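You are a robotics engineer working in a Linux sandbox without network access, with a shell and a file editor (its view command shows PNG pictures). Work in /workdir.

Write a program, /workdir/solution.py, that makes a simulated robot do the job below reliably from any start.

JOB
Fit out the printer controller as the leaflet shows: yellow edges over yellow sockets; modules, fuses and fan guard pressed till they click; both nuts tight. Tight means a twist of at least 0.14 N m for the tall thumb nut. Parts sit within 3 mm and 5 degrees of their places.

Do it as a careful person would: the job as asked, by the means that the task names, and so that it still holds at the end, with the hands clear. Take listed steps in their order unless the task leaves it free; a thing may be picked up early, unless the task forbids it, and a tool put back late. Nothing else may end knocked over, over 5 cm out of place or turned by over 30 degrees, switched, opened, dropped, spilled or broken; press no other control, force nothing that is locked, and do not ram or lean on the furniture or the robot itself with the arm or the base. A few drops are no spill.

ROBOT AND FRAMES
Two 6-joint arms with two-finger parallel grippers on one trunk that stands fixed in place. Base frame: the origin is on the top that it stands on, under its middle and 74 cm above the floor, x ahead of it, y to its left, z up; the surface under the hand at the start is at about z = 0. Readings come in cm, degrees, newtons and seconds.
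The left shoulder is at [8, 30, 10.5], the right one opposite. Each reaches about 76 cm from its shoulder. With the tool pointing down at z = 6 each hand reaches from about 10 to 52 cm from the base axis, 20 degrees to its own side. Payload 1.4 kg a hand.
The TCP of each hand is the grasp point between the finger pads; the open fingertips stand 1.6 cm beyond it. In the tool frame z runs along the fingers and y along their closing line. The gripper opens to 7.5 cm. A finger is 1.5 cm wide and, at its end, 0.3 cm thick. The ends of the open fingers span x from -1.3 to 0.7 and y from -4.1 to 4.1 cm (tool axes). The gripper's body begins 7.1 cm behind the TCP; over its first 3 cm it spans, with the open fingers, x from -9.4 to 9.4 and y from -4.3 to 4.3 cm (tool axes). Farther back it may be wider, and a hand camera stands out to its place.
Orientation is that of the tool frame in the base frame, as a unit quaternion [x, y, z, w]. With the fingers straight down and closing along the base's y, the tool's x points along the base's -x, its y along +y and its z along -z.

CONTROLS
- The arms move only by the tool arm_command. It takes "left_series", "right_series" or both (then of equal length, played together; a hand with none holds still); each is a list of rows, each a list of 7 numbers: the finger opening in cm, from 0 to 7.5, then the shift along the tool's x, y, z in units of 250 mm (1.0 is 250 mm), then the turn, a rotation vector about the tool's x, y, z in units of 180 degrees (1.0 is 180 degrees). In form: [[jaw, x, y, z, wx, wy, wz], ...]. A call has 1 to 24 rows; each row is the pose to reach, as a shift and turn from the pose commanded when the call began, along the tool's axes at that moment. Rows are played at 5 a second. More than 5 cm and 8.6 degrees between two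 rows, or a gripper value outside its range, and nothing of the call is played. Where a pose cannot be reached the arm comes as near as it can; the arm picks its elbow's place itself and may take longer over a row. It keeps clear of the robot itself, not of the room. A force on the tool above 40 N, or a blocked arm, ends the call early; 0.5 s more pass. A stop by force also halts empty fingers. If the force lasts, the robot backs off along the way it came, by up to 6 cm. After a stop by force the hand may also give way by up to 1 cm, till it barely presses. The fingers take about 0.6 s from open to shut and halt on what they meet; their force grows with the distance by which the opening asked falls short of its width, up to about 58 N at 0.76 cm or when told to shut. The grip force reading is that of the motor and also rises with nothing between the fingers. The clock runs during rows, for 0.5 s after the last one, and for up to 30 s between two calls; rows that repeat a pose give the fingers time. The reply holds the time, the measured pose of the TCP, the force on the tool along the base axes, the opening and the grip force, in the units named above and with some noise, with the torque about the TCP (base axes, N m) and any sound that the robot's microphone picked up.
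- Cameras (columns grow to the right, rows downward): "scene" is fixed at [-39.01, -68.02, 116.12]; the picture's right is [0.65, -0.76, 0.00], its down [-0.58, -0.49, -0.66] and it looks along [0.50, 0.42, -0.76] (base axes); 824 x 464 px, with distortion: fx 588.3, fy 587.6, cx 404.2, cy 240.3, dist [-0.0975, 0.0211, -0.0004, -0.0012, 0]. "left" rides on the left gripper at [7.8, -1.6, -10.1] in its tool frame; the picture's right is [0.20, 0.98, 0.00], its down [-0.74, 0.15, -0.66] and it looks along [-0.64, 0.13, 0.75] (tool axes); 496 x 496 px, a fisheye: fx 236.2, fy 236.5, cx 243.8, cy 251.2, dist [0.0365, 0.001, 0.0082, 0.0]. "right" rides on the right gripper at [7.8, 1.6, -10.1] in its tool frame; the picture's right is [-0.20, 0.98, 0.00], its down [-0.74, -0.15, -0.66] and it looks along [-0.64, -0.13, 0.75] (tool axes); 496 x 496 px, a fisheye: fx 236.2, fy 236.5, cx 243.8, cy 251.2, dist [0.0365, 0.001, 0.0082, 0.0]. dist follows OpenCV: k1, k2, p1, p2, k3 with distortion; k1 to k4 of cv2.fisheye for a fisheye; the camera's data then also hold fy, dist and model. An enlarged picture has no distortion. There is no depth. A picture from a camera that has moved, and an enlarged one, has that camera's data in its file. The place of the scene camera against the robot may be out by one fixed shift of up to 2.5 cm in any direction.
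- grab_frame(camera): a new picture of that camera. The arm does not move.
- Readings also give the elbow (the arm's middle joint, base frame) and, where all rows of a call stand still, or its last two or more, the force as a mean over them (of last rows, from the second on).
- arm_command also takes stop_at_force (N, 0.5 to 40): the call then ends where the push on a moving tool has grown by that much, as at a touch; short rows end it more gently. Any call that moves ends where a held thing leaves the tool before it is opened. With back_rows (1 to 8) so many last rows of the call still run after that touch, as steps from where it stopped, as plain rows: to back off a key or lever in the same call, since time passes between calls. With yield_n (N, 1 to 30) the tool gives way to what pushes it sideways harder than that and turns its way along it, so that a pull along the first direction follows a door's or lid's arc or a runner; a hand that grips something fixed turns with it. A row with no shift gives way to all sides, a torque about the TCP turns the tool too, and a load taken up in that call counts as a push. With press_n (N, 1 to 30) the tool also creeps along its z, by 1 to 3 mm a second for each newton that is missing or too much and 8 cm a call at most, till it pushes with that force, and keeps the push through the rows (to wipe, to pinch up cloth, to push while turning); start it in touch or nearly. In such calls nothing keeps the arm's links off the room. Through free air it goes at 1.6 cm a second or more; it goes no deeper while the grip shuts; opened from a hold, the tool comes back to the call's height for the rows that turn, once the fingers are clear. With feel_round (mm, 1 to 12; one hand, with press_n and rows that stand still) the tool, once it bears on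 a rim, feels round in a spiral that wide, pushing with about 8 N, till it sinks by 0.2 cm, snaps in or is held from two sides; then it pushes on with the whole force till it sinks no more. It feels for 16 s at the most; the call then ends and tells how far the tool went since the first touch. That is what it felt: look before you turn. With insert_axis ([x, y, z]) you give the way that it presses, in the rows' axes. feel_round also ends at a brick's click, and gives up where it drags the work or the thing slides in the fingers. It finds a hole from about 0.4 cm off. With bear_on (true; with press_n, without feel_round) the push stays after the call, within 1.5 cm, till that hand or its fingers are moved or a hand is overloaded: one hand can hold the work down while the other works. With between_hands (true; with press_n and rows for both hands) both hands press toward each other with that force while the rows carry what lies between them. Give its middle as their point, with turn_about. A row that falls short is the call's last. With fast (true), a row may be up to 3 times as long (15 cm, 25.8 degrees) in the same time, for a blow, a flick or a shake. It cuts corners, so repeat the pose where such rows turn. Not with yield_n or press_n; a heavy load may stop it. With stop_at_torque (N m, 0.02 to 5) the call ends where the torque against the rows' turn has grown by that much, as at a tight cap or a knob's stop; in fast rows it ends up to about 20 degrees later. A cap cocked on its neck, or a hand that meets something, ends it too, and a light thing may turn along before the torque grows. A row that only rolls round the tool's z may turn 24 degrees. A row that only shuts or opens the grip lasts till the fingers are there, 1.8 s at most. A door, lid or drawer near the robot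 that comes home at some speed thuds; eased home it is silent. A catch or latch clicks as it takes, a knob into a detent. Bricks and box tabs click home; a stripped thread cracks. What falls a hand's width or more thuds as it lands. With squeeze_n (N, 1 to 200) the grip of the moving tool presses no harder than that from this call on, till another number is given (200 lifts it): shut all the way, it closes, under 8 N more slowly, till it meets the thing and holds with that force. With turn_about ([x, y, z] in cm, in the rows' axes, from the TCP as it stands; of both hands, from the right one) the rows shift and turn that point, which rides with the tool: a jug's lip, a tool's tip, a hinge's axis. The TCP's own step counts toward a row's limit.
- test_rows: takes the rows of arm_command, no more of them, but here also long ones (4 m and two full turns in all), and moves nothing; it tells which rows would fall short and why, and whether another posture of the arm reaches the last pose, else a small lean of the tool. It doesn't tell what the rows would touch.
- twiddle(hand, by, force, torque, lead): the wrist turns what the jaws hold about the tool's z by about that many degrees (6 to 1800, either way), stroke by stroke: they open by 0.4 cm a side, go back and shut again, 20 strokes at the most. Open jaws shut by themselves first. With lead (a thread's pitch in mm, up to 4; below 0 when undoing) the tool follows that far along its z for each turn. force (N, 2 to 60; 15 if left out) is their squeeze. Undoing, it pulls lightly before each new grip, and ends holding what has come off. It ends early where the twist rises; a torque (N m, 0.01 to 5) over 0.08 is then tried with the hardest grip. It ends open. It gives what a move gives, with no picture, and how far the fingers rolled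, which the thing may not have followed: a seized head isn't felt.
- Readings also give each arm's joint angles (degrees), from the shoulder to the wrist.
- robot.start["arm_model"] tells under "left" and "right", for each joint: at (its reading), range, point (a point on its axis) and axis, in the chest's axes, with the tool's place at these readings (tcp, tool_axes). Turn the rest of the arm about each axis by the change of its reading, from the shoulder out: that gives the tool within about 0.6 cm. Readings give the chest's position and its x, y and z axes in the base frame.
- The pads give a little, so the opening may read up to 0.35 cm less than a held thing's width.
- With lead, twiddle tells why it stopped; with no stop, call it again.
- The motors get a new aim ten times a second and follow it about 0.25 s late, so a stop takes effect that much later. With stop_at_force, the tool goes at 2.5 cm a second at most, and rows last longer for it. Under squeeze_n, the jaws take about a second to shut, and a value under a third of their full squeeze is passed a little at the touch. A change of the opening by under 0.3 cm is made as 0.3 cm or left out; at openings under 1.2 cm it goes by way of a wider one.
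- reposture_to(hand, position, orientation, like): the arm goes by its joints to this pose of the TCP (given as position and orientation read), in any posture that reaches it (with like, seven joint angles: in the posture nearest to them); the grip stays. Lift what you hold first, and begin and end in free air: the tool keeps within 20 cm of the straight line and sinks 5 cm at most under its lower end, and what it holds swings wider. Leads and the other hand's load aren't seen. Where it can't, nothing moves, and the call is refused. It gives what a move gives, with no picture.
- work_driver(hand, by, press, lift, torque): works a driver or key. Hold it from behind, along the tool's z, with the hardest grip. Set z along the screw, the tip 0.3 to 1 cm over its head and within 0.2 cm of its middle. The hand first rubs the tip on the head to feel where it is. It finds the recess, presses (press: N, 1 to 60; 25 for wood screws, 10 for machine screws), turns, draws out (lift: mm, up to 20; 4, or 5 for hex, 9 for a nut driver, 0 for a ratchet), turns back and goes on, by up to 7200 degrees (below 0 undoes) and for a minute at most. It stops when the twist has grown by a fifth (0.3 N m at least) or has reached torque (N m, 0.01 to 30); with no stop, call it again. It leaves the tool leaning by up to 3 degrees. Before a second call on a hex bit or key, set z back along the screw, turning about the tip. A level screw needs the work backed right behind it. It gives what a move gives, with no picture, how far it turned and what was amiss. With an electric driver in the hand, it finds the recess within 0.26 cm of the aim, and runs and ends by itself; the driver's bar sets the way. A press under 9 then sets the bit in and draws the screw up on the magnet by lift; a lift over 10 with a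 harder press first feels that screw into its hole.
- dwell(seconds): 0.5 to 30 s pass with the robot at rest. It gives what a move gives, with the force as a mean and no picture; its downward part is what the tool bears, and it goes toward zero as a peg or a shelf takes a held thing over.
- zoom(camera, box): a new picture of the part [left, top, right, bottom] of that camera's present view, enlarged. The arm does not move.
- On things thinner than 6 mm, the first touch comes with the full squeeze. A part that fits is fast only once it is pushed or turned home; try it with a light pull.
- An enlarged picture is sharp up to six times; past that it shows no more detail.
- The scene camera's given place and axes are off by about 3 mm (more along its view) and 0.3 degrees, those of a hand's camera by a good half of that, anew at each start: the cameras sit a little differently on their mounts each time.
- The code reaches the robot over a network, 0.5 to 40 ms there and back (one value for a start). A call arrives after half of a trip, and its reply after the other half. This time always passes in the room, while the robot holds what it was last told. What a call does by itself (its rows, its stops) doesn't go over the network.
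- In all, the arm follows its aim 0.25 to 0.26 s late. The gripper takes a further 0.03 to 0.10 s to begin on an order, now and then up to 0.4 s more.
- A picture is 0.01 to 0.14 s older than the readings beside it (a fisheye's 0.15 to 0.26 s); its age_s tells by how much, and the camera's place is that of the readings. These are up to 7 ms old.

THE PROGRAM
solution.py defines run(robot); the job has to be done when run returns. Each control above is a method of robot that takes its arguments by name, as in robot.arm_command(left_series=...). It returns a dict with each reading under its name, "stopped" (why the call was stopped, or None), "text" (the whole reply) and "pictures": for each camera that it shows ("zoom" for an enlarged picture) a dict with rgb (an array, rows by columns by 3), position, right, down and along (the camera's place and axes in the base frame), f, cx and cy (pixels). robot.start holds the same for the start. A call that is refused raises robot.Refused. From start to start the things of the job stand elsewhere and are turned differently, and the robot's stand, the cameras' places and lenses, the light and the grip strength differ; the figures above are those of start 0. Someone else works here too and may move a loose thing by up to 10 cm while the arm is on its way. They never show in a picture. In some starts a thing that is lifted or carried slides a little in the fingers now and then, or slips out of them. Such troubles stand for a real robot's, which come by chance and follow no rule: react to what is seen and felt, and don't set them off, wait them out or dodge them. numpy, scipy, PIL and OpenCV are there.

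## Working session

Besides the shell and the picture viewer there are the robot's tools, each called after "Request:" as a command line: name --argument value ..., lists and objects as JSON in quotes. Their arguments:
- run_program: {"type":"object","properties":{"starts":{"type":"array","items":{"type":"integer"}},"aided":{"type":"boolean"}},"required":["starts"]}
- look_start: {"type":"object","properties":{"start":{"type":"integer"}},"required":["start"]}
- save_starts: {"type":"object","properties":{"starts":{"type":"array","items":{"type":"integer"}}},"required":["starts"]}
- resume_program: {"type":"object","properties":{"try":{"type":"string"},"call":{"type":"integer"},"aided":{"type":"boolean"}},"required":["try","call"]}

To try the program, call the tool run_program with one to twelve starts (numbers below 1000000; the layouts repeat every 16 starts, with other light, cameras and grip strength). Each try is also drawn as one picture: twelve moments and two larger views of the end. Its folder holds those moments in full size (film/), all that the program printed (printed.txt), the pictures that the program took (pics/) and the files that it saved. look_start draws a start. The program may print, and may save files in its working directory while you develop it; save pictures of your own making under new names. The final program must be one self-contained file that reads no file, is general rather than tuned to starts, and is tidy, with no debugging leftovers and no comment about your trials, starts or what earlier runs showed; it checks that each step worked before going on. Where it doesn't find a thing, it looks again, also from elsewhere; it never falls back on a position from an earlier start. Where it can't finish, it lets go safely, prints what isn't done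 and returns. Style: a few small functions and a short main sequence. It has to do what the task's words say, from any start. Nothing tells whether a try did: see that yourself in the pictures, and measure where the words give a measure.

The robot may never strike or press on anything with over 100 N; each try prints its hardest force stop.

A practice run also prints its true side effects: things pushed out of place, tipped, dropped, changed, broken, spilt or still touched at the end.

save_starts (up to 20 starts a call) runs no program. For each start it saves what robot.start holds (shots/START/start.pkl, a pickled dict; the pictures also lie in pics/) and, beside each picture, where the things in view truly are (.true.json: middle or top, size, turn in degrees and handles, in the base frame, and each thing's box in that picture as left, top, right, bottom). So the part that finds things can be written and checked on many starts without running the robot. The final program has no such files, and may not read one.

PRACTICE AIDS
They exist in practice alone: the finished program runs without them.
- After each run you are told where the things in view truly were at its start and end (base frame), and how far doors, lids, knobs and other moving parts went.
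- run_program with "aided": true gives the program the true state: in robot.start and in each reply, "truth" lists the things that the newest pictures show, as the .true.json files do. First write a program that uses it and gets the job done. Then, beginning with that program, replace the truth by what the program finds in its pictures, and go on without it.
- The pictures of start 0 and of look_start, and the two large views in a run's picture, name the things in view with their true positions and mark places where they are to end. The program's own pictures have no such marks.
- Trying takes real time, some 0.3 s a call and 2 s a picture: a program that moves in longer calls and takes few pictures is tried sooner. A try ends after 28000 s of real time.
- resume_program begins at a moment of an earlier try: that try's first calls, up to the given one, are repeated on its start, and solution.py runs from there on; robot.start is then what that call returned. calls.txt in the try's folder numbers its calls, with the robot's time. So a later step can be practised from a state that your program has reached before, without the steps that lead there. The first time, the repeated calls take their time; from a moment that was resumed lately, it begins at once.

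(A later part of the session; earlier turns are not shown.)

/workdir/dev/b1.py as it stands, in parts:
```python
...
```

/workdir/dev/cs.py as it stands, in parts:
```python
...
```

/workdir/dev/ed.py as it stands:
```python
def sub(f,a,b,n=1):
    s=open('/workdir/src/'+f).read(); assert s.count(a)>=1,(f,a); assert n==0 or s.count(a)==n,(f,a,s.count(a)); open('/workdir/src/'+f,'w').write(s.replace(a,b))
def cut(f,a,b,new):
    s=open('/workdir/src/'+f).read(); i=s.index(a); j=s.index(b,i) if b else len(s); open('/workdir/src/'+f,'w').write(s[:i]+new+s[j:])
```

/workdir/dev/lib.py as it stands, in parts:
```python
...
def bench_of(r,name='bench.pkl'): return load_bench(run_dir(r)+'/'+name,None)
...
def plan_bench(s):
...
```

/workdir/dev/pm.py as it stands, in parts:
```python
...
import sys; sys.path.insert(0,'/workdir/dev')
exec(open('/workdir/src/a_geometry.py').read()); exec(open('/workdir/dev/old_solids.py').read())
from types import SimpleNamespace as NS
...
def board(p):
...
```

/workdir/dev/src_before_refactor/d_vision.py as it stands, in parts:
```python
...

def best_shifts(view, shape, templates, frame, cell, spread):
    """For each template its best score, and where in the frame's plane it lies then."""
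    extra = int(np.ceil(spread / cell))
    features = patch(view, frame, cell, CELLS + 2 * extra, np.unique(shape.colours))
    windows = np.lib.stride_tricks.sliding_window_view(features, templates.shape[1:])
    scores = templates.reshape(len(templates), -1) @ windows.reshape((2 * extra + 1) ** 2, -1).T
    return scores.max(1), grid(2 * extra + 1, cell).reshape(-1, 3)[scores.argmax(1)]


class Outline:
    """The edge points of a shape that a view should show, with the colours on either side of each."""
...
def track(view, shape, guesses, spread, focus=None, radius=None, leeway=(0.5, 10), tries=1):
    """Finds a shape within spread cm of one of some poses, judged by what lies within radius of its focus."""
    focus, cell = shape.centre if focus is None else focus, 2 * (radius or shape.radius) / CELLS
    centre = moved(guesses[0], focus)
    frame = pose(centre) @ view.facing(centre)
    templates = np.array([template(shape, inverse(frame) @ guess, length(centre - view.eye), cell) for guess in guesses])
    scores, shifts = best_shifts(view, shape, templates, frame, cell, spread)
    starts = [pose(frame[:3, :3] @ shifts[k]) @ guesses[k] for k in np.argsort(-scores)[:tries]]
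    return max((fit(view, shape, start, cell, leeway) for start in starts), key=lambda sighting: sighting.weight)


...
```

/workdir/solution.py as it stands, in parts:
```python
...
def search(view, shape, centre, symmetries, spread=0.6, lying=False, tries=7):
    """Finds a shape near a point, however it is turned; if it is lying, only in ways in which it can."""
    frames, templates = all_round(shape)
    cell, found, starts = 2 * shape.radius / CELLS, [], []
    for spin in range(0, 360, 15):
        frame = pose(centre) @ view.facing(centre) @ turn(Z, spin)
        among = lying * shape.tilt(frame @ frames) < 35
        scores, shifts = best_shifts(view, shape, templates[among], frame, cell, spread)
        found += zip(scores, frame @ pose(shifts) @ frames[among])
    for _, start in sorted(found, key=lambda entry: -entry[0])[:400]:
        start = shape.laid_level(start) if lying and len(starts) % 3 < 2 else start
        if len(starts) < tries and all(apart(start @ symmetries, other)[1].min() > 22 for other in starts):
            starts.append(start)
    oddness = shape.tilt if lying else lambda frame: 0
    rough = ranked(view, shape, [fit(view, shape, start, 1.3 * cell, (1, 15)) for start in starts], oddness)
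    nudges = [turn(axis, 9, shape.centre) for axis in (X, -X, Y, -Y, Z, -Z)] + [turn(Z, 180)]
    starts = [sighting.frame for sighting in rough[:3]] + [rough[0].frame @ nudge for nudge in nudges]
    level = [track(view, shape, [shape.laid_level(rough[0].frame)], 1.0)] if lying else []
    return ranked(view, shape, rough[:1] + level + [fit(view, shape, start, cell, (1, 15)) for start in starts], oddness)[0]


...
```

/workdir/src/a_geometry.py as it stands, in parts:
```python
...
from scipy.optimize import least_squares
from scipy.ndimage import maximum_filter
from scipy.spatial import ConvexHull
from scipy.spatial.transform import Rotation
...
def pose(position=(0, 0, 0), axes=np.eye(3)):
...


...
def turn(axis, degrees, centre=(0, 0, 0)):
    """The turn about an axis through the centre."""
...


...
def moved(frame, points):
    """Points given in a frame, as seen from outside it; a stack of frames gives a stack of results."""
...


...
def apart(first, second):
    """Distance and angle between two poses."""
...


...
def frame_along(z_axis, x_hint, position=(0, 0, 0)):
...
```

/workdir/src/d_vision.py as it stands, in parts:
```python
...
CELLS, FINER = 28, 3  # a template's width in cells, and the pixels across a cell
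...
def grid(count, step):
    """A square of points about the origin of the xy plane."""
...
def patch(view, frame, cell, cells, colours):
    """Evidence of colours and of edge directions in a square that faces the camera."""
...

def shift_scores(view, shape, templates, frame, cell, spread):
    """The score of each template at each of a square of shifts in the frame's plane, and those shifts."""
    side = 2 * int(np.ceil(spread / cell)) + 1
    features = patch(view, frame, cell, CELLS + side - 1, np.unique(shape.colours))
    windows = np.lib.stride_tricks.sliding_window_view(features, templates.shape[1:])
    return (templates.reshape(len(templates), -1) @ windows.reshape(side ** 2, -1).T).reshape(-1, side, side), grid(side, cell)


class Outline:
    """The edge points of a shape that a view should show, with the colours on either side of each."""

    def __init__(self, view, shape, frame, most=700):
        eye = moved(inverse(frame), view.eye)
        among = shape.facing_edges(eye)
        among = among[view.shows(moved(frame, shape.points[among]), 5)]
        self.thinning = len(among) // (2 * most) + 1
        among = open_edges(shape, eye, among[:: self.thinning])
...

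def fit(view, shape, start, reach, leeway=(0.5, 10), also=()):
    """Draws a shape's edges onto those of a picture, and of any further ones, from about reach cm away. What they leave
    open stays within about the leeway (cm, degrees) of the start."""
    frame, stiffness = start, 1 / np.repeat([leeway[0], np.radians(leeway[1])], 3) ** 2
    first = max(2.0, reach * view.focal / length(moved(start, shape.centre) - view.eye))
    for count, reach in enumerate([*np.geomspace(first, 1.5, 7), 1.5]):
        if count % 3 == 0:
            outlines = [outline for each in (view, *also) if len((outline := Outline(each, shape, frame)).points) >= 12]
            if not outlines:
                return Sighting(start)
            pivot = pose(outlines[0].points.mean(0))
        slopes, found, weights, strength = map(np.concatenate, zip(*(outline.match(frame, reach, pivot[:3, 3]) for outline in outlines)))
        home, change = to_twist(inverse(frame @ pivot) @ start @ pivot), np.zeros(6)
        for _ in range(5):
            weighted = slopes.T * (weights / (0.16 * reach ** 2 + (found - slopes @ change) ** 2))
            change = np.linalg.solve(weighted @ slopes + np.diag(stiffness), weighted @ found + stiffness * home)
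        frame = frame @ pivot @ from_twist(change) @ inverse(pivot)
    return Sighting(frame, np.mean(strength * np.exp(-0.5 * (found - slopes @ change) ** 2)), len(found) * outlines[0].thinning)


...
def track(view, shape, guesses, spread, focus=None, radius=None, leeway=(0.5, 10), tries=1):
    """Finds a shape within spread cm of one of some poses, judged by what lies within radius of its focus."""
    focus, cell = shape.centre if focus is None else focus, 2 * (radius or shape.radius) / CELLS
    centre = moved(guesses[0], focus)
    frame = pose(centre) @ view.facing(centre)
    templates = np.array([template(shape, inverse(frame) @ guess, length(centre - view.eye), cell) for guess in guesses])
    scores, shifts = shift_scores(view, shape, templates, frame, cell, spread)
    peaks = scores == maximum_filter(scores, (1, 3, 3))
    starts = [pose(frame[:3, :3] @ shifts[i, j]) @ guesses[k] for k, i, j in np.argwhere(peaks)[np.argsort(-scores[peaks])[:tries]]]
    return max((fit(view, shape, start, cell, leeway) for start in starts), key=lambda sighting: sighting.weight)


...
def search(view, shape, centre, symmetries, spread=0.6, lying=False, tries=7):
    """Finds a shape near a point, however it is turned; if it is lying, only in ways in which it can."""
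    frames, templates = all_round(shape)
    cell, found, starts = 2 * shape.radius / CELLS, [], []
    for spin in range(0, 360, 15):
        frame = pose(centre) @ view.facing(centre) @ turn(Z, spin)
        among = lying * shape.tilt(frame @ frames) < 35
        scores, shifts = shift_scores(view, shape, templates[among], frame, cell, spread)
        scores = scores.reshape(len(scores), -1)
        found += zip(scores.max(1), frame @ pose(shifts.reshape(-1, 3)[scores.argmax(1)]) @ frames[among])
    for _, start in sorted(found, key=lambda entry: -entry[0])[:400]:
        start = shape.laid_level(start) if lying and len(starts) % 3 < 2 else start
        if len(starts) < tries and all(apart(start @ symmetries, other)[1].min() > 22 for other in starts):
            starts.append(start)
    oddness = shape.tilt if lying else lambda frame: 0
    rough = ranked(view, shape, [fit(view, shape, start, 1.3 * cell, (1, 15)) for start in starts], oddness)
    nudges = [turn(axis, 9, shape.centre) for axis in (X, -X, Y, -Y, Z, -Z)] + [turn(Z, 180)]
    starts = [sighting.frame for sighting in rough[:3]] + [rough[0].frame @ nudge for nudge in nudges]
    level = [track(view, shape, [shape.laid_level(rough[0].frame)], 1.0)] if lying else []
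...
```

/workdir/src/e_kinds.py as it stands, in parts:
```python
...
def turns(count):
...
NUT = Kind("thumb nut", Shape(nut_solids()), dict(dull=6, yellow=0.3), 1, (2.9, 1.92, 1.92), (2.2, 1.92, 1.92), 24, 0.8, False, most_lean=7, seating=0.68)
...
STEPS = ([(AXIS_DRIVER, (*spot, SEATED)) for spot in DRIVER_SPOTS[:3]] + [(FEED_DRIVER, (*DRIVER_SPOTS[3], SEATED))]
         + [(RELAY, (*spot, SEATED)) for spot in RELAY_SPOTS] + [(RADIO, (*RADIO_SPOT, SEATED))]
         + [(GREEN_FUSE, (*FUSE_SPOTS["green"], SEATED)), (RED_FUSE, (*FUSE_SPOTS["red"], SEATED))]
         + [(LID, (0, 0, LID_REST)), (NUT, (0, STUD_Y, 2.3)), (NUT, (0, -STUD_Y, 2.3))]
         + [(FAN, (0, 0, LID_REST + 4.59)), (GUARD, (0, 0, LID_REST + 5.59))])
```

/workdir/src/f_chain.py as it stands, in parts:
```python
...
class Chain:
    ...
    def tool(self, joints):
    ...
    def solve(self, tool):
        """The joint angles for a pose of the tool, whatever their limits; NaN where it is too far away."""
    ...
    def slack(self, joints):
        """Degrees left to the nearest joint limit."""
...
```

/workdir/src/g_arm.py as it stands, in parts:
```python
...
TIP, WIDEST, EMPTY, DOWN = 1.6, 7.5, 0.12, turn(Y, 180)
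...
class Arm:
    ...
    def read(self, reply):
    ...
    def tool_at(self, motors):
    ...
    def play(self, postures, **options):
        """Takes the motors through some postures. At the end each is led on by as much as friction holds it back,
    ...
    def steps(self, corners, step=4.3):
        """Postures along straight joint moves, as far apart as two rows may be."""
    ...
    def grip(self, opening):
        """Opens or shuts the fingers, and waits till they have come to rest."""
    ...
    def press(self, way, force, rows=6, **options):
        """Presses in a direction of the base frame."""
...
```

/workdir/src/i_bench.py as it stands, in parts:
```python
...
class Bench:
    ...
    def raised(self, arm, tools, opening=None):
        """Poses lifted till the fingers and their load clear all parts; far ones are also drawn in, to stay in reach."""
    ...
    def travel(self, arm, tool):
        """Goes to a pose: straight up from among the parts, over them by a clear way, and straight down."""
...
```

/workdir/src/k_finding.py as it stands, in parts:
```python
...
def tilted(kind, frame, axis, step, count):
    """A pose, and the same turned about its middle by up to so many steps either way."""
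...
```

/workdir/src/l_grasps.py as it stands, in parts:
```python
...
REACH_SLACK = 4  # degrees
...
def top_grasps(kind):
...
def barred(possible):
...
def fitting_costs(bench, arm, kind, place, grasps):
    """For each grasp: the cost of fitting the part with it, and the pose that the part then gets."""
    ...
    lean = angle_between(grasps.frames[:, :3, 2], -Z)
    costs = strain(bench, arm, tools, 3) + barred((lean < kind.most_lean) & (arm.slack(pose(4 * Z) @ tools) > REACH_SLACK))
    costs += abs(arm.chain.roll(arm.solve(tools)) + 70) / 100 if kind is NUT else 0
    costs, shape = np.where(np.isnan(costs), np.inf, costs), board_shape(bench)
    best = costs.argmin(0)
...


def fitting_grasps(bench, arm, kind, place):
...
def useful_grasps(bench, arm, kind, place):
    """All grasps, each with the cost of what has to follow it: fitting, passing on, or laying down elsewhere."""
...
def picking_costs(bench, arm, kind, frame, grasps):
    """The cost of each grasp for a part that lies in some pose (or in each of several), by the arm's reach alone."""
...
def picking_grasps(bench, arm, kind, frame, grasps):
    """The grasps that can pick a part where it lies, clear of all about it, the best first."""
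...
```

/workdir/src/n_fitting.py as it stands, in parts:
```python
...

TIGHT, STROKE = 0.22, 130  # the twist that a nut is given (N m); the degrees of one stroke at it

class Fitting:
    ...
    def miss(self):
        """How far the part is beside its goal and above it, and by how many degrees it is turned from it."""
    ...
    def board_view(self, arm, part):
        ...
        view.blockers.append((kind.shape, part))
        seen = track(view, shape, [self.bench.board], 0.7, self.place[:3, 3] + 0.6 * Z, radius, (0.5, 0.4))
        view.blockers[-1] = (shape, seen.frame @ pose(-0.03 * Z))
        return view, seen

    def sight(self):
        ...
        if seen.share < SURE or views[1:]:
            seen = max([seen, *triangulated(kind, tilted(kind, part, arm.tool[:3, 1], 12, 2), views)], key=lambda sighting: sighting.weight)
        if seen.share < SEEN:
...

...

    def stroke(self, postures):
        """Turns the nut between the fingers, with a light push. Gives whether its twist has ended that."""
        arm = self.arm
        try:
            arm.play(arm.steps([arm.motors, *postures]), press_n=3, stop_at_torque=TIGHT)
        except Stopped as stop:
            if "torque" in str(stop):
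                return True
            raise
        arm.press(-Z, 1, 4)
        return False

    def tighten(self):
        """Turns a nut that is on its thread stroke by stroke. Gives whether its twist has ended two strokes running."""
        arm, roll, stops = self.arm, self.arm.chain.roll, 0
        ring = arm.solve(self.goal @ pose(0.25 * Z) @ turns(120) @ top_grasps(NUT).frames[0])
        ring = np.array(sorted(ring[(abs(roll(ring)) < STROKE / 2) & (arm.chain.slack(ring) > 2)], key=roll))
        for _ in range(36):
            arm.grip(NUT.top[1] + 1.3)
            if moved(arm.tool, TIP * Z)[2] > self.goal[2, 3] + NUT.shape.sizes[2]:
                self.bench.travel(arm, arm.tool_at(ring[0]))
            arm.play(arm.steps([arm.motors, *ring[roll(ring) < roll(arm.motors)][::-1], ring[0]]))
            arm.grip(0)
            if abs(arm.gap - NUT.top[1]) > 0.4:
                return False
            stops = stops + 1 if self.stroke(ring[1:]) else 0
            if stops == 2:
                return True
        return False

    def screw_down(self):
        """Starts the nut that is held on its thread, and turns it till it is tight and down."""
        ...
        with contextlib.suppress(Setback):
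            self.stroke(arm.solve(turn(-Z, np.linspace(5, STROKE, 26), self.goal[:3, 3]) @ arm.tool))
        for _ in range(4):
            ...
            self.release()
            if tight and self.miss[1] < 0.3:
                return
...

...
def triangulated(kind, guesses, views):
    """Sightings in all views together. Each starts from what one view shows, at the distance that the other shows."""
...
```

```bash
cd /workdir/dev; export OMP_NUM_THREADS=1 OPENBLAS_NUM_THREADS=1; python -u b1.py 023_start0 020_start5 021_start0 | sed 's/_start/_/; s/  */ /g'
```

```text
023_0 994 0.37 [29.07 0.21 -0.32] | 0.37 0.00 | 0.38 0.01 | 0.37 0.03
023_0 1217 0.16 [29.39 1.24 -0.43] | 0.14 0.63 | 0.18 0.81 | 0.16 0.11
023_0 943 0.73 [28.76 -0.31 0.28] | 0.80 0.64 | 0.80 0.64 | 0.80 0.64
023_0 944 0.35 [29. 0.01 0.08] | 0.35 0.00 | 0.51 0.38 | 0.50 0.32
023_0 951 0.33 [28.3 -0.79 0.3 ] | 0.33 0.00 | 0.55 1.52 | 0.55 1.51
023_0 991 0.37 [29.07 0.21 -0.33] | 0.37 0.00 | 0.38 0.01 | 0.37 0.03
020_5 755 0.47 [ 33.96 -10.08 -0.15] | 0.47 0.00 | 0.48 0.16 | 0.47 0.01
021_0 838 0.22 [28.42 0.53 0.08] | 0.22 0.00 | 0.16 0.53 | 0.47 1.00
021_0 842 0.24 [28.9 -0.4 -0.24] | 0.24 0.00 | 0.17 0.89 | 0.44 0.27
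021_0 846 0.21 [28.83 -0.18 -0.17] | 0.21 0.00 | 0.13 0.68 | 0.45 0.29
021_0 764 0.86 [29.34 -0.19 0.02] | 0.86 0.00 | 0.90 0.22 | 0.90 0.22
021_0 850 0.22 [28.54 0.34 0.01] | 0.22 0.00 | 0.11 0.82 | 0.45 0.73
021_0 854 0.30 [28.79 -0.85 -0.43] | 0.30 0.00 | 0.17 1.66 | 0.46 0.62
021_0 857 0.72 [28.49 0.05 -0. ] | 0.72 0.00 | 0.77 0.89 | 0.77 0.88
021_0 858 0.23 [28.61 0.5 0.07] | 0.23 0.00 | 0.15 0.46 | 0.43 0.87
021_0 862 0.31 [28.71 -0.45 -0.31] | 0.31 0.00 | 0.16 1.11 | 0.46 0.35
021_0 866 0.30 [28.81 -0.8 -0.43] | 0.30 0.00 | 0.20 0.47 | 0.41 0.65
021_0 870 0.53 [29.78 0.83 0.01] | 0.53 0.00 | 0.09 1.09 | 0.57 0.13
021_0 874 0.29 [29.09 -0.3 -0.52] | 0.29 0.00 | 0.22 0.92 | 0.30 0.05
021_0 888 0.47 [28.94 -0.27 -0.51] | 0.47 0.00 | 0.34 0.41 | 0.49 0.10
021_0 893 0.51 [28.96 -0.31 -0.52] | 0.51 0.00 | 0.36 0.40 | 0.55 0.10
276
```

```bash
cd /workdir/dev; export OMP_NUM_THREADS=1 OPENBLAS_NUM_THREADS=1; python - <<'EOF'
from ed import *
cut('d_vision.py','def shift_scores(','class Outline','''def best_shifts(view, shape, templates, frame, cell, spread):
    """For each template its best score, and where in the frame's plane it lies then."""
    side = 2 * int(np.ceil(spread / cell)) + 1
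    features = patch(view, frame, cell, CELLS + side - 1, np.unique(shape.colours))
    windows = np.lib.stride_tricks.sliding_window_view(features, templates.shape[1:])
    scores = templates.reshape(len(templates), -1) @ windows.reshape(side ** 2, -1).T
    return scores.max(1), grid(side, cell).reshape(-1, 3)[scores.argmax(1)]


''')
cut('d_vision.py','    scores, shifts = shift_scores(view, shape, templates, frame, cell, spread)\n    peaks','    return max((fit','''    scores, shifts = best_shifts(view, shape, templates, frame, cell, spread)
    starts = [pose(frame[:3, :3] @ shifts[k]) @ guesses[k] for k in np.argsort(-scores)[:tries]]
''')
cut('d_vision.py','        scores, shifts = shift_scores(view, shape, templates[among]','    for _, start in sorted','''        scores, shifts = best_shifts(view, shape, templates[among], frame, cell, spread)
        found += zip(scores, frame @ pose(shifts) @ frames[among])
''')
sub('a_geometry.py','from scipy.ndimage import maximum_filter\n','')
sub('d_vision.py','''    return max((fit(view, shape, start, cell, leeway) for start in starts), key=lambda sighting: sighting.weight)''','''    return weightiest(fit(view, shape, start, cell, leeway) for start in starts)''')
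sub('d_vision.py','''def fit(view, shape, start''','''def weightiest(sightings):
    return max(sightings, key=lambda sighting: sighting.weight)


def fit(view, shape, start''')
sub('n_fitting.py','''radius, (0.5, 0.4))
''','''radius, (0.5, 0.4))
        seen = weightiest([seen, fit(view, shape, seen.frame, 0.6, (0.5, 0.4))])
''')
sub('n_fitting.py','''seen = max([seen, *triangulated(kind, tilted(kind, part, arm.tool[:3, 1], 12, 2), views)], key=lambda sighting: sighting.weight)''','''seen = weightiest([seen, *triangulated(kind, tilted(kind, part, arm.tool[:3, 1], 12, 2), views)])''')
sub('l_grasps.py','''    costs += abs(arm.chain.roll(arm.solve(tools)) + 70) / 100 if kind is NUT else 0
''','''    if kind is NUT:  # the wrist has to be free for a stroke from there
        costs = np.max([np.roll(costs, k, 0) for k in range(11)], 0) + abs(arm.chain.roll(arm.solve(tools)) + 85) / 30
''')
sub('n_fitting.py','TIGHT, STROKE = 0.22, 130  # the twist that a nut is given (N m); the degrees of one stroke at it','TIGHT, STROKE = 0.21, 190  # the twist that a nut is given (N m); the degrees of a full stroke at it')
cut('n_fitting.py','    def stroke(','    def screw_down(','''    def stroke(self, postures):
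        """Turns the nut between the fingers, with a light push. Gives whether its twist stops it almost at once."""
        arm, start = self.arm, self.arm.tool
        try:
            arm.play(arm.steps([arm.motors, *postures]), press_n=3, stop_at_torque=TIGHT)
        except Stopped as stop:
            if "torque" in str(stop):
                return apart(start, arm.tool)[1] < 35
            raise
        arm.press(-Z, 1, 4)
        return False

    def tighten(self):
        """Turns a nut that is on its thread stroke by stroke. Gives whether it has come tight."""
        arm, roll = self.arm, self.arm.chain.roll
        ring = arm.solve(self.goal @ pose(0.25 * Z) @ turns(120) @ top_grasps(NUT).frames[0])
        ring = np.array(sorted(ring[(abs(roll(ring)) < STROKE / 2) & (arm.chain.slack(ring) > 2)], key=roll))
        for _ in range(20):
            arm.grip(NUT.top[1] + 1.3)
            if moved(arm.tool, TIP * Z)[2] > self.goal[2, 3] + NUT.shape.sizes[2]:
                self.bench.travel(arm, arm.tool_at(ring[0]))
            arm.play(arm.steps([arm.motors, *ring[roll(ring) < roll(arm.motors)][::-1], ring[0]]))
            arm.grip(0)
            if abs(arm.gap - NUT.top[1]) > 0.4:
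                return False
            if self.stroke(ring[1:]):
                return True
        return False

''')
sub('n_fitting.py','np.linspace(5, STROKE, 26)','np.arange(5, 150, 5)')
sub('n_fitting.py','if tight and self.miss[1] < 0.3:','if tight and self.miss[1] < 0.17:')
EOF
cat > n2.py <<'EOF'
from lib import *
for s in range(16):
    b=plan_bench(s); b.fitted=STEPS[:10]; out=[]
    for n in (10,11,12,13):
        for a in b.arms:
            g=fitting_grasps(b,a,*STEPS[n]); out.append('%4.1f'%g.costs.min(initial=99))
        b.fitted=STEPS[:n+1]; out.append('|')
    print(s,b.board[:2,3].round(),*out)
EOF
python n2.py; ./res 023_start0 11 '[11,12,13]' 450
```

```text
0 [29. -0.]  0.7 99.0 | 99.0  0.5 |  0.9  0.7 |  0.9  0.8 |
1 [ 34. -20.] 99.0  0.8 | 99.0  0.7 |  4.7  0.5 | 99.0  0.6 |
2 [34.  0.]  0.8 99.0 | 99.0  1.0 |  0.9  1.0 |  0.9  1.0 |
3 [34. -0.]  1.4 99.0 | 99.0  1.5 |  1.1  1.1 |  1.2  1.3 |
4 [34. -0.]  0.9 99.0 | 99.0  2.1 |  0.9  1.2 |  1.0  1.4 |
5 [ 34. -10.] 99.0 99.0 | 99.0  0.9 |  2.4  0.8 |  2.4  0.9 |
6 [34. 20.]  0.7 99.0 |  0.8 99.0 |  0.5  4.7 |  0.6 99.0 |
7 [34. 10.] 99.0 99.0 | 99.0 99.0 |  1.1  2.3 |  1.2  2.4 |
8 [34. 10.]  0.7 99.0 | 99.0 99.0 |  0.8  2.4 |  0.9  2.4 |
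9 [34. -0.]  0.9 99.0 | 99.0  1.0 |  0.9  1.0 |  1.0  1.0 |
10 [34. 10.]  0.5 99.0 |  1.2  1.6 |  0.5  2.3 |  0.6  2.3 |
2175 lines
call 908Traceback (most recent call last):
  File "/workdir/dev/n2.py", line 3, in <module>
    b=plan_bench(s); b.fitted=STEPS[:10]; out=[]
  File "/workdir/dev/lib.py", line 59, in plan_bench
    b=load_bench('/workdir/dev/benches/%d.pkl'%s,None); b.chart.mark(b.board,b.leaflet); b.notes=[]
  File "hook", line 23, in load_bench
    for i,(a,b) in enumerate(zip(x,y)):
     ^^^^^^^^^^^^^^^
FileNotFoundError: [Errno 2] No such file or directory: '/workdir/dev/benches/11.pkl'
```

```bash
cd /workdir/dev; export OMP_NUM_THREADS=1 OPENBLAS_NUM_THREADS=1; ls benches; cat > n3.py <<'EOF'
from lib import *
for s,n,side in ((5,10,1),(7,10,0),(7,11,0),(7,11,1),(8,11,1),(0,11,0)):
    b=plan_bench(s); b.fitted=STEPS[:n]; a=b.arms[side]
    T=b.board@pose(STEPS[n][1])@turns(24)@top_grasps(NUT).frames[0]; r=a.chain.roll(a.solve(T)); o=np.argsort(r); o=o[abs(r[o])<118]
    print(s,n,side,'off',a.offsets.round(1)); print(' roll',r[o].round()); print(' slack',a.slack(T)[o].round()); print(' +4',a.slack(pose(4*Z)@T)[o].round()); print(' raised',a.slack(b.raised(a,T@pose(-3*Z),3))[o].round())
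print(a.chain.limits)
EOF
python n3.py | sed 's/\. / /g; s/  */ /g'
```

```text
0.pkl
1.pkl
10.pkl
13.pkl
14.pkl
15.pkl
2.pkl
3.pkl
4.pkl
5.pkl
6.pkl
7.pkl
8.pkl
9.pkl
5 10 1 off [-0.6 0.2 0 -1.2 -1.2 -0 ]
 roll [-114 -98 -83 -69 -54 -40 -27 -13 1 14 28 42 56 70 84 100 115.]
 slack [ 4 17 15 13 12 10 9 8 8 8 9 10 12 14 15 17 3.]
 +4 [ 4 8 6 4 2 0 -1 -2 -3 -2 -1 0 2 4 6 8 3.]
 raised [ 4 8 6 5 3 1 -0 -1 -2 -1 -0 1 3 5 7 8 3.]
7 10 0 off [ 0.1 -0.5 -0 -7.9 -0.2 4.3]
 roll [-114 -98 -83 -69 -54 -41 -27 -14 -0 13 26 40 53 67 82 97 112.]
 slack [ 4 17 16 15 14 14 13 13 13 13 13 13 14 15 15 16 6.]
 +4 [4 8 7 6 6 5 4 4 4 4 4 5 5 6 7 7 6.]
 raised [4 7 6 6 5 4 4 3 3 3 3 4 4 5 6 7 6.]
7 11 0 off [ 0.1 -0.5 -0 -7.9 -0.2 4.3]
 roll [-109 -94 -79 -64 -50 -36 -22 -8 5 19 33 47 61 75 90 105.]
 slack [ 8 7 5 3 0 -2 -4 -5 -5 -5 -3 -1 1 3 5 7.]
 +4 [ -1 -3 -5 -8 -11 -14 -18 -192 -192 -23 -17 -13 -10 -7 -4 -2.]
 raised [ -0 -2 -4 -7 -9 -12 -15 -17 -18 -17 -14 -11 -9 -6 -4 -2.]
7 11 1 off [ 0 0.3 -0 -0.8 -0.3 -0.9]
 roll [-111 -96 -81 -66 -52 -38 -24 -10 3 17 30 44 58 73 87 102 118.]
 slack [ 7 16 14 12 10 9 7 6 6 7 8 9 11 13 15 16 0.]
 +4 [ 7 7 5 3 0 -2 -4 -5 -6 -5 -3 -1 1 3 5 7 0.]
 raised [ 7 7 6 4 2 -0 -2 -3 -3 -3 -1 0 2 4 6 8 0.]
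8 11 1 off [-0.1 0.9 0 -1.6 1.6 -0.8]
 roll [-112 -97 -82 -67 -53 -39 -25 -11 2 16 30 43 57 72 86 102 117.]
 slack [ 6 15 14 12 10 8 7 6 6 6 7 9 10 12 14 16 1.]
 +4 [ 6 6 5 2 0 -2 -4 -6 -6 -6 -4 -2 1 3 5 7 1.]
 raised [ 6 7 5 3 1 -1 -2 -3 -4 -3 -2 -0 2 4 6 7 1.]
0 11 0 off [ 0.2 0.5 0 -0.5 3.2 -4 ]
 roll [-118 -102 -87 -73 -58 -44 -30 -17 -3 11 24 38 52 67 81 97 112.]
 slack [ 0 11 8 6 2 -1 -6 -192 -192 -192 -5 -1 3 6 9 11 6.]
 +4 [ 0 1 -2 -7 -192 -192 -192 -192 -192 -192 -192 -192 -16 -6 -2 1 4.]
 raised [ 0 3 -0 -4 -8 -192 -192 -192 -192 -192 -192 -16 -7 -3 0 3 5.]
[[-148 173.]
 [ -88 118.]
 [ 2 175.]
 [ -88 88.]
 [ 2 178.]
 [-118 118.]]
```

```bash
cd /workdir/dev; export OMP_NUM_THREADS=1 OPENBLAS_NUM_THREADS=1; python - <<'EOF'
from ed import *
sub('l_grasps.py','''    if kind is NUT:  # the wrist has to be free for a stroke from there
        costs = np.max([np.roll(costs, k, 0) for k in range(11)], 0) + abs(arm.chain.roll(arm.solve(tools)) + 85) / 30
''','''    if kind is NUT:  # the farther the wrist can roll from there, the better
        free = np.cumprod([np.roll(arm.slack(tools) > REACH_SLACK, k, 0) for k in range(13)], 0).sum(0)
        costs += barred(free > 3) + (13 - free) / 1.5 + abs(arm.chain.roll(arm.solve(tools)) + 90) / 30
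''')
sub('l_grasps.py','arm.slack(pose(4 * Z) @ tools)','arm.slack(pose((kind.entry + 2) * Z) @ tools)')
cut('n_fitting.py','    def stroke(','            arm.grip(NUT.top','''    def arc(self, tool):
        """Postures that take the hand from a pose clockwise round the nut, as far as the wrist can roll."""
        postures = self.arm.solve(turn(-Z, np.arange(0, STROKE, 5), self.goal[:3, 3]) @ tool)
        return postures[np.minimum.accumulate(self.arm.chain.slack(postures)) > 2]

    def stroke(self, postures):
        """Turns the nut between the fingers, with a light push. Gives whether its twist stops it almost at once."""
        arm, start = self.arm, self.arm.tool
        try:
            arm.play(arm.steps([arm.motors, *postures[1:]]), press_n=3, stop_at_torque=TIGHT)
        except Stopped as stop:
            if "torque" in str(stop):
                return apart(start, arm.tool)[1] < 35
            raise
        arm.press(-Z, 1, 4)
        return False

    def tighten(self):
        """Turns a nut that is on its thread stroke by stroke. Gives whether it has come tight."""
        arm, roll = self.arm, self.arm.chain.roll
        tools = self.goal @ pose(0.25 * Z) @ turns(72) @ top_grasps(NUT).frames[0]
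        ring = self.arc(tools[np.nanargmin(abs(roll(arm.solve(tools)) + 100))])
        for _ in range(700 // len(ring)):
''')
sub('n_fitting.py','self.stroke(ring[1:])','self.stroke(ring)')
sub('n_fitting.py','self.stroke(arm.solve(turn(-Z, np.arange(5, 150, 5), self.goal[:3, 3]) @ arm.tool))','self.stroke(self.arc(arm.tool))')
s=open('n2.py').read().replace('range(16)','(0,1,2,3,4,5,6,7,8,9,10,13,14,15)').replace('*out)','*out,[a.offsets[3].round(1).item() for a in b.arms])'); open('n2.py','w').write(s)
EOF
python n2.py; ./res 023_start0 11 '[11,12,13]' 450
```

```text
0 [29. -0.]  0.8  7.5 | 99.0  0.6 |  0.9  0.7 |  0.9  0.8 | [-0.5, 4.6]
1 [ 34. -20.] 99.0  0.5 | 99.0  0.5 |  4.7  0.5 |  4.7  0.6 | [0.0, 1.4]
2 [34.  0.]  0.6 99.0 | 99.0  0.6 |  0.9  1.0 |  0.9  1.0 | [2.8, 0.6]
3 [34. -0.]  0.8 99.0 | 99.0  0.9 |  1.1  1.1 |  1.2  1.3 | [-2.3, -2.8]
4 [34. -0.]  0.5 99.0 | 99.0  0.9 |  0.9  1.2 |  1.0  1.4 | [1.7, -3.7]
5 [ 34. -10.]  1.5  1.3 | 99.0  0.6 |  2.4  0.8 |  2.4  0.9 | [-1.3, -1.2]
6 [34. 20.]  0.7 99.0 |  0.8 99.0 |  0.5  4.7 |  0.6  4.7 | [-0.1, 1.1]
7 [34. 10.]  1.4 99.0 | 99.0  1.3 |  1.1  2.3 |  1.2  2.4 | [-7.9, -0.8]
8 [34. 10.]  0.7 99.0 |  1.2  1.4 |  0.8  2.4 |  0.9  2.4 | [-0.9, -1.6]
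9 [34. -0.]  0.5 99.0 | 99.0  0.6 |  0.9  1.0 |  1.0  1.0 | [2.1, 0.9]
10 [34. 10.]  0.5 99.0 |  0.8  0.7 |  0.5  2.3 |  0.6  2.3 | [4.0, 5.3]
13 [ 34. -10.]  1.1  0.9 | 99.0  0.5 |  2.3  0.6 |  2.3  0.7 | [1.1, 1.5]
14 [ 34. -20.] 99.0  0.5 | 99.0  0.6 |  4.7  0.4 |  4.7  0.5 | [1.1, 3.6]
15 [ 29. -10.]  0.8  0.6 | 99.0  0.7 |  1.9  0.5 |  1.9  0.6 | [-1.0, 0.9]
2181 lines
call 908
```

Request:
resume_program --try "023_start0" --call 908

```text
start 0: the program ran to its end; ended at 2297 s after 311 calls; force stops 0; side effects: none; picture: runs/024_start0/film.png
truly, at the start (base frame, cm): controller lid middle [48.5, -33.7, 3.1], turned 110.0 degrees; cooling fan middle [10.4, -6.1, 0.5], turned -170.0 degrees; axis driver middle [7.0, 6.8, 0.7], turned 106.0 degrees; axis driver middle [41.2, 8.3, 0.7], turned -105.0 degrees; axis driver middle [33.0, 45.3, 0.7], turned -69.0 degrees; feed driver middle [20.9, 34.7, 1.0], turned -177.0 degrees; heater relay middle [16.8, 3.7, 0.8], turned -5.0 degrees; heater relay middle [12.5, 10.3, 0.8], turned -154.0 degrees; radio module middle [33.5, 26.2, 1.4], turned 63.0 degrees; red fuse middle [31.4, 13.0, 0.4], turned -129.0 degrees; green fuse middle [43.6, 15.7, 0.2], turned -80.0 degrees; fan guard middle [23.1, -40.4, 0.4], turned -151.0 degrees; tall thumb nut middle [18.5, -1.9, 1.0], turned 164.0 degrees; tall thumb nut middle [31.3, -23.3, 1.0], turned 96.0 degrees; fuse holder middle [41.0, 27.0, 0.6], turned -90.0 degrees; parts pad middle [27.7, 26.6, 0.3], turned -96.0 degrees
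truly, at the end (base frame, cm): controller lid middle [29.0, 0.0, 4.7], turned 90.0 degrees; cooling fan middle [29.1, 0.0, 6.6], turned 90.0 degrees; fan guard middle [29.0, 0.0, 7.5], turned -90.0 degrees; tall thumb nut middle [29.0, -9.2, 4.1], turned 123.0 degrees; tall thumb nut middle [29.0, 9.2, 4.1], turned 53.0 degrees; parts pad middle [27.7, 26.6, 0.3], turned -96.0 degrees; fuse holder middle [41.0, 27.0, 0.6], turned -90.0 degrees; filament carton middle [58.0, 60.0, 10.3], turned -87.0 degrees
024_start0 t 2297 real 1278 calls 1219
```

```bash
cd /workdir; dev/sm 024; dev/lg 024_start0 908 1242 'screw|tighten|miss|STEP|SETB|heard|stopped|feel|press_n (4|8|16|28)' 220 | sed 's/ held.*//' | cut -c1-150 | head -60
```

```text
024_start0 | S11@908 922:lay_d 943:lay_d 962:lay_d | S12@1130 1138:out sight; 1140:out sight; | S13@1177
908 STEP 11
1005 miss [.17 .81 2.63] [1.7 -1.7 -1.8] v2
1010 miss [.31 .42 .97] [-1.7 .8 -.6] v2
1015 miss [.17 -.05 1.26] [1. .1 -.5] v2
1020 miss [.1 -.04 1.08] [-.4 -.3 .5] v2
1021 r 6 press_n 4 j.00 g1.75 f58 p [28.4 -7.13 7.89] F [0 3 10]
1023 miss [0. -.16 .61] [-.9 .5 -2.] v2
1026 miss [0. -.15 .61] [-.7 .4 -0.] v2
1026 screw_down
1030 tighten
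1069 r 15 press_n 3, stop_at_torque .21 j.00 g1.77 f58 p [28.61 -7.5 6.73] F [1 0 1] M-.13 stopped in row 4 (right hand) the torque grew by the amount
1083 r 15 press_n 3, stop_at_torque .21 j.00 g1.77 f58 p [28.46 -7.6 6.72] F [-1 -1 0] M-.19 stopped in row 6 (right hand) the torque grew by the amou
1106 r 15 press_n 3, stop_at_torque .21 j.00 g1.75 f58 p [28.58 -7.53 6.73] F [-1 -2 0] M-.22 stopped in row 6 (right hand) the torque grew by the amo
1120 r 16 press_n 3, stop_at_torque .21 j.00 g1.77 f58 p [28.44 -7.5 6.73] F [1 -1 2] M-.24 stopped in row 16 (right hand) the torque grew by the amou
1125 r 16 press_n 3, stop_at_torque .21 j.00 g1.77 f58 p [28.39 -7.08 7.31] F [2 3 4] M-.30 stopped in row 3 (right hand) the torque grew by the amoun
1125 = tighten True
1130 miss [.02 -.07 -.02] [-.2 -.4 3.8] v2
1130 STEP 12
1138 SETBACK a part is out of sight
1140 SETBACK a part is out of sight
1162 miss [-.11 -.12 3.62] [.1 -.1 .1] v2
1167 miss [.03 .05 1.84] [.2 -.2 .1] v2
1168 r 12 press_n 4 j.00 g3.89 f58 p [28.23 1.67 8.39] F [1 0 0]
1170 miss [-.09 -.02 .23] [.5 .5 -.1] v2
1173 miss [-.04 -.03 .01] [-.1 -0. .3] v2
1177 miss [-.03 -.03 -.01] [-.3 -.2 .1] v2
1177 STEP 13
1196 miss [-.12 .02 2.55] [-0. -0. .2] v2
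1201 miss [.14 -.06 .91] [-.1 -.4 -.1] v2
1205 miss [-.06 -.06 .92] [-.3 .4 -.1] v2
1206 r 6 press_n 4 j.00 g4.10 f58 p [28.07 1.73 9.47] F [0 0 3]
1208 miss [-.01 -.03 .13] [-.2 .1 -.1] v2
1209 r 6 press_n 16 j.00 g4.10 f58 p [28.04 1.7 9.3] F [3 0 18]
1210 r 6 press_n 28 j.00 g4.10 f58 p [27.93 1.61 8.89] F [5 1 29] heard snap
1213 miss [-0. 0. .02] [-.2 -.1 -.1] v2
1217 miss [-0. 0. .01] [-.1 -.2 -.1] v2
```

View /workdir/runs/024_start0/film.png

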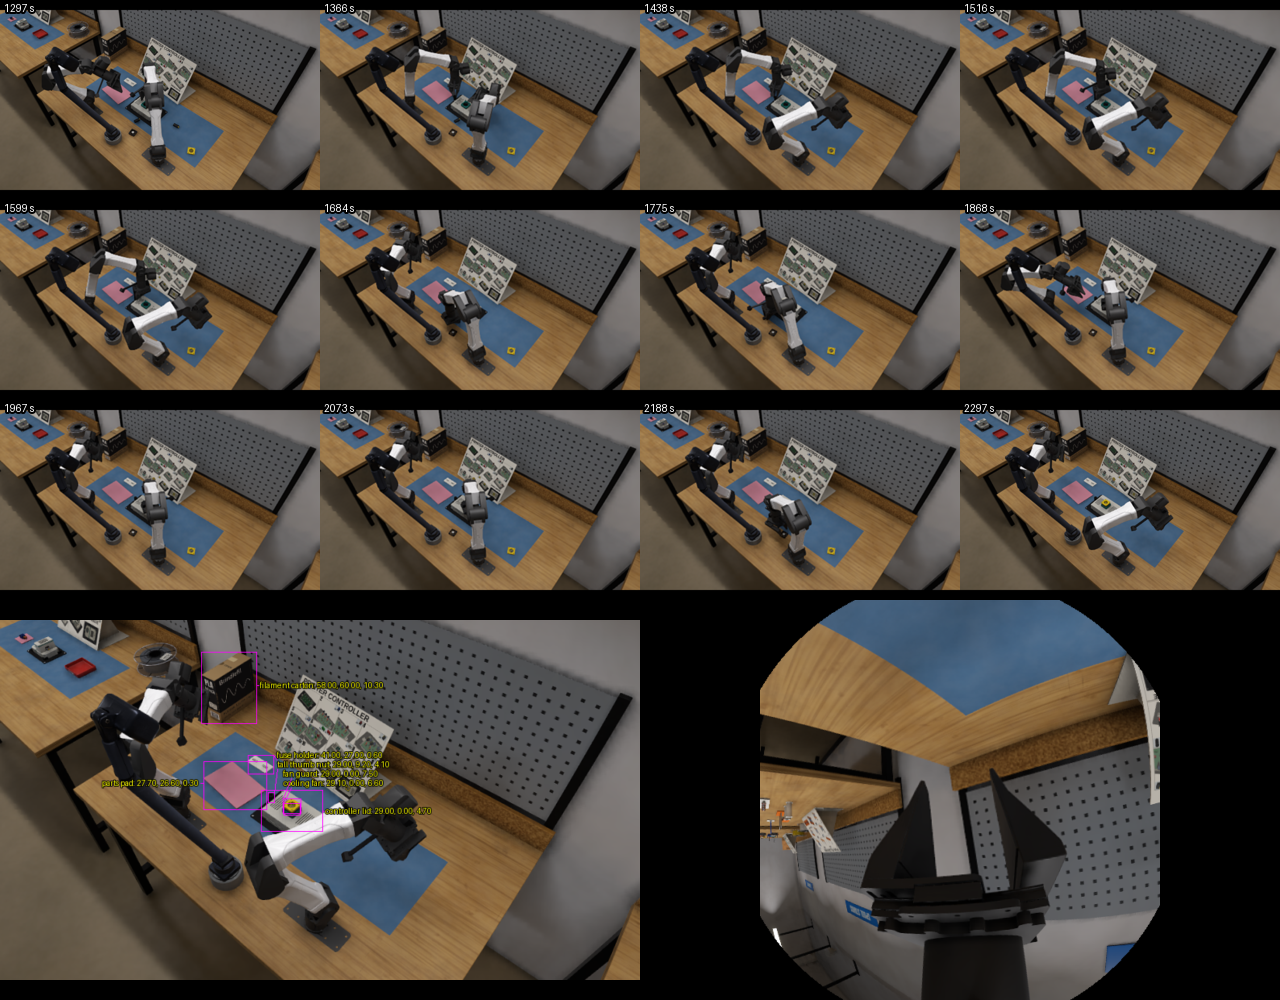

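```bash
cd /workdir; dev/lg 024_start0 908 1000 '~|lay_d|hand_over|take_hold|look_in|press_n' 130 | cut -c1-110 | head -48;  dev/lg 024_start0 1130 1150 3 130 | cut -c1-110 | head -30
```

```text
912 ~ search nut <[20.25 -2.05 .81 z(-.96 .27 .00)] .34>
912 ~ search drv <[19.28 -2.65 3.75 z(-.10 .30 -.95)] .23>
912 ~ search relay <[17.41 -1.40 2.06 z(.95 -.30 .12)] .37>
912 ~ search radio <[18.82 -2.22 .84 z(.26 .93 .26)] .11>
912 ~ search fan <[19.88 -1.52 2.59 z(-.11 -.84 -.53)] .19>
913 take_hold right nut [20.26 -2.07 .86 z(-.96 .27 .00)] 1.92
914 ~ track nut <[20.09 -2.11 .58 z(-.96 .26 .07)] .34>
914 ~ search nut <[20.09 -2.12 .59 z(-.96 .26 .07)] .37>
916 ~ track nut <[20.45 -2.27 1.07 z(-.96 .28 .01)] .37>
916 ~ search nut <[20.46 -2.27 1.08 z(-.96 .28 .01)] .38>
921 look_in_hand right
922 ~ track nut <[20.35 -2.56 4.06 z(-.96 .27 .01)] .41>
922 ~ search nut <[20.35 -2.56 4.06 z(-.96 .27 .01)] .40>
922 hand_over right (0, -9.20, 2.30)
922 = hand_over False
922 lay_down right
924 r 12 press_n 2 j.00 g1.77 f58 p [41.65 -23.62 3.59] F [-1 0 1]
929 ~ search nut <[44.62 -23.32 -.14 z(-.44 -.17 .88)] .01>
929 ~ search drv <[43.71 -25.08 1.39 z(.10 .98 .19)] .01>
929 ~ search relay <[43.40 -22.58 1.65 z(-.68 -.61 -.40)] .01>
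929 ~ search radio <[43.29 -23.80 .94 z(.90 .17 .41)] .01>
929 ~ search fan <[44.09 -24.70 .84 z(.64 .23 .73)] .00>
932 ~ search nut <[50.20 -26.74 .58 z(.08 1.00 -.01)] .37>
932 ~ search drv <[49.48 -24.92 2.11 z(.30 .02 -.95)] .17>
932 ~ search relay <[49.44 -24.99 3.15 z(.23 -.16 -.96)] .24>
932 ~ search radio <[49.42 -25.26 .41 z(.92 -.02 .40)] .21>
932 ~ search fan <[50.73 -24.62 .10 z(-.71 .15 -.69)] .31>
934 take_hold right nut [50.07 -26.81 .89 z(.08 1.00 -.01)] 1.92
935 ~ track nut <[50.01 -26.73 .65 z(.06 1.00 -.00)] .40>
935 ~ search nut <[50.01 -26.71 .68 z(.06 1.00 .00)] .43>
937 ~ track nut <[50.04 -26.86 .76 z(.07 1.00 .00)] .43>
942 look_in_hand right
943 ~ track nut <[50.01 -26.81 3.37 z(.05 1.00 -.00)] .36>
943 ~ search nut <[50.01 -26.83 3.35 z(.05 1.00 -.01)] .36>
943 hand_over right (0, -9.20, 2.30)
943 = hand_over False
943 lay_down right
945 r 12 press_n 2 j.00 g1.73 f58 p [13.76 7.34 4.18] F [0 0 1]
951 ~ search nut <[17.26 4.06 .96 z(-.94 .33 -.09)] .49>
951 ~ search drv <[14.39 4.05 -.99 z(.12 -.17 -.98)] .15>
951 ~ search relay <[15.09 3.91 .47 z(-.28 .03 -.96)] .17>
951 ~ search radio <[15.40 5.67 .43 z(-.27 -.86 .44)] .08>
951 ~ search fan <[15.25 3.38 -.95 z(.27 .56 -.78)] .32>
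953 take_hold right nut [17.26 4.20 1.19 z(-.94 .33 -.09)] 1.92
954 ~ track nut <[17.07 4.79 1.29 z(-.93 .35 .03)] .42>
956 ~ track nut <[17.17 4.71 1.15 z(-.93 .36 .01)] .45>
961 look_in_hand right
962 ~ track nut <[17.06 4.93 4.16 z(-.93 .36 .03)] .36>
1130 ~ track shape <[29.34 -.22 -.09 z(-.00 .00 1.00)] .82>
1130 ~ fit shape <[29.35 -.23 -.09 z(-.00 .00 1.00)] .81>
1130 ~ fit2 nut <[29.09 -9.17 2.01 z(.02 -.02 1.00)] .56>
1130 ~ track nut <[29.53 -9.45 2.44 z(-.05 .01 1.00)] .51>
1130 ~ track nut <[29.09 -9.14 2.01 z(.01 -.03 1.00)] .61>
1130 ~ fit2 nut <[29.10 -9.17 2.01 z(.01 -.02 1.00)] .55>
1130 ~ fit2 nut <[29.08 -9.17 2.01 z(.02 -.02 1.00)] .56>
1130 miss [.02 -.07 -.02] [-.2 -.4 3.8] v2 held [-.03 .12 7.66 z(-.00 -.01 -1.00)]
1130 DONE 11
1130 STEP 12
1130 inspect right fan [10.75 -6.25 .6]
1131 l 17 j2.87 g2.87 f0 p [27.6 39.87 22.36] F [0 0 -2]
1132 r 10 j2.57 g2.57 f0 p [9.92 -2.66 11.51] F [2 1 0]
1134 ~ search fan <[10.23 -6.14 .14 z(.01 -.01 1.00)] .63>
1134 ~ search drv <[10.18 -7.70 1.65 z(-.61 .01 -.79)] .12>
1134 ~ search relay <[9.83 -7.47 -.76 z(-.37 .90 .24)] .13>
1134 ~ search radio <[10.73 -6.54 -.20 z(-.61 .38 .70)] .08>
1134 ~ search nut <[10.11 -4.53 2.50 z(.13 -.99 -.10)] .32>
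1134 = identify (fan, [10.23 -6.14 .14 z(.01 -.01 1.00)])
1135 r 16 j2.57 g2.57 f0 p [29.74 -23.43 18.7] F [2 1 2]
1136 r 16 j2.57 g2.57 f0 p [26.42 -40.63 23.79] F [0 0 1]
1137 l 22 j5.42 g5.47 f0 p [9.73 -6.08 5.17] F [0 0 1]
1137 take_hold left fan [10.23 -6.14 .14 z(.01 -.01 1.00)] 4.02
1138 ~ track fan <[10.81 -4.09 .89 z(.08 -.05 1.00)] .01>
1138 ~ search fan <[12.69 -8.35 1.99 z(.04 .06 -1.00)] .03>
1138 SETBACK a part is out of sight
1139 l 2 j5.42 g5.47 f0 p [9.73 -6.07 5.16] F [0 0 1]
1140 l 7 j5.42 g5.47 f0 p [9.92 -5.99 9.1] F [1 0 -1]
1140 SETBACK a part is out of sight
1140 take_stock
```

```bash
cd /workdir/dev; export OMP_NUM_THREADS=1 OPENBLAS_NUM_THREADS=1; ./lg 024_start0 1140 1160 2 130 | cut -c1-100 | head -12; python cs.py 300 4 024_start0:1134 :1138::0 :912::0 :922::0; cat > n4.py <<'EOF'
from lib import *
b=bench_of('023_start0','bench11_908.pkl'); kind,place=STEPS[11]
T=frame_along(np.array([-.96,.27,0]),Z,(20.26,-2.07,.96))
for a in b.arms:
    o=useful_grasps(b,a,kind,place); print(a.side,len(o.costs),o.costs[::12].round(1))
    pc=picking_costs(b,a,kind,T,o)[0]; print(' picking',np.isfinite(pc).sum(),(o.costs+pc)[np.isfinite(pc)].round(1))
    g=picking_grasps(b,a,kind,T,o); print(' final',g.costs.round(1)[:8])
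EOF
python n4.py
```

```text
1140 l 7 j5.42 g5.47 f0 p [9.92 -5.99 9.1] F [1 0 -1]
1140 SETBACK a part is out of sight
1140 take_stock
1140 inspect right fan [10.24 -6.14 .74]
1141 l 19 j5.42 g5.47 f0 p [27.46 39.67 22.16] F [1 1 2]
1142 r 17 j2.57 g2.57 f0 p [14.37 -8.86 12.63] F [0 0 1]
1144 = identify (None, None)
1144 inspect right fan [14. -12. .6]
1145 r 9 j2.57 g2.57 f0 p [14.23 -12.55 12.12] F [1 0 0]
1147 = identify (fan, [13.95 -12.10 .01 z(-.00 -.01 1.00)])
1148 r 19 j5.42 g5.47 f0 p [12.14 -9.7 4.98] F [1 0 0]
1148 take_hold right fan [13.95 -12.10 .01 z(-.00 -.01 1.00)] 4.02
left 168 [ 5.   5.9  7.   7.5 11.6 30.  30.2 30.5 30.5 30.9 32.  32.  34.5 34.5]
 picking 7 [ 5.6  6.1 31.7 32.2 32.6 34.5 34.8]
 final [ 6.1 31.7]
right 168 [ 0.6 30.  30.2 30.5 30.5 30.9 30.9 32.  32.  32.1 32.5 34.  34.5 34.5]
 picking 13 [30.4 30.4 31.  30.9 30.9 31.  32.5 32.4 32.4 32.6 34.8 35.3 34.9]
 final [30.4 30.9 30.9]
```

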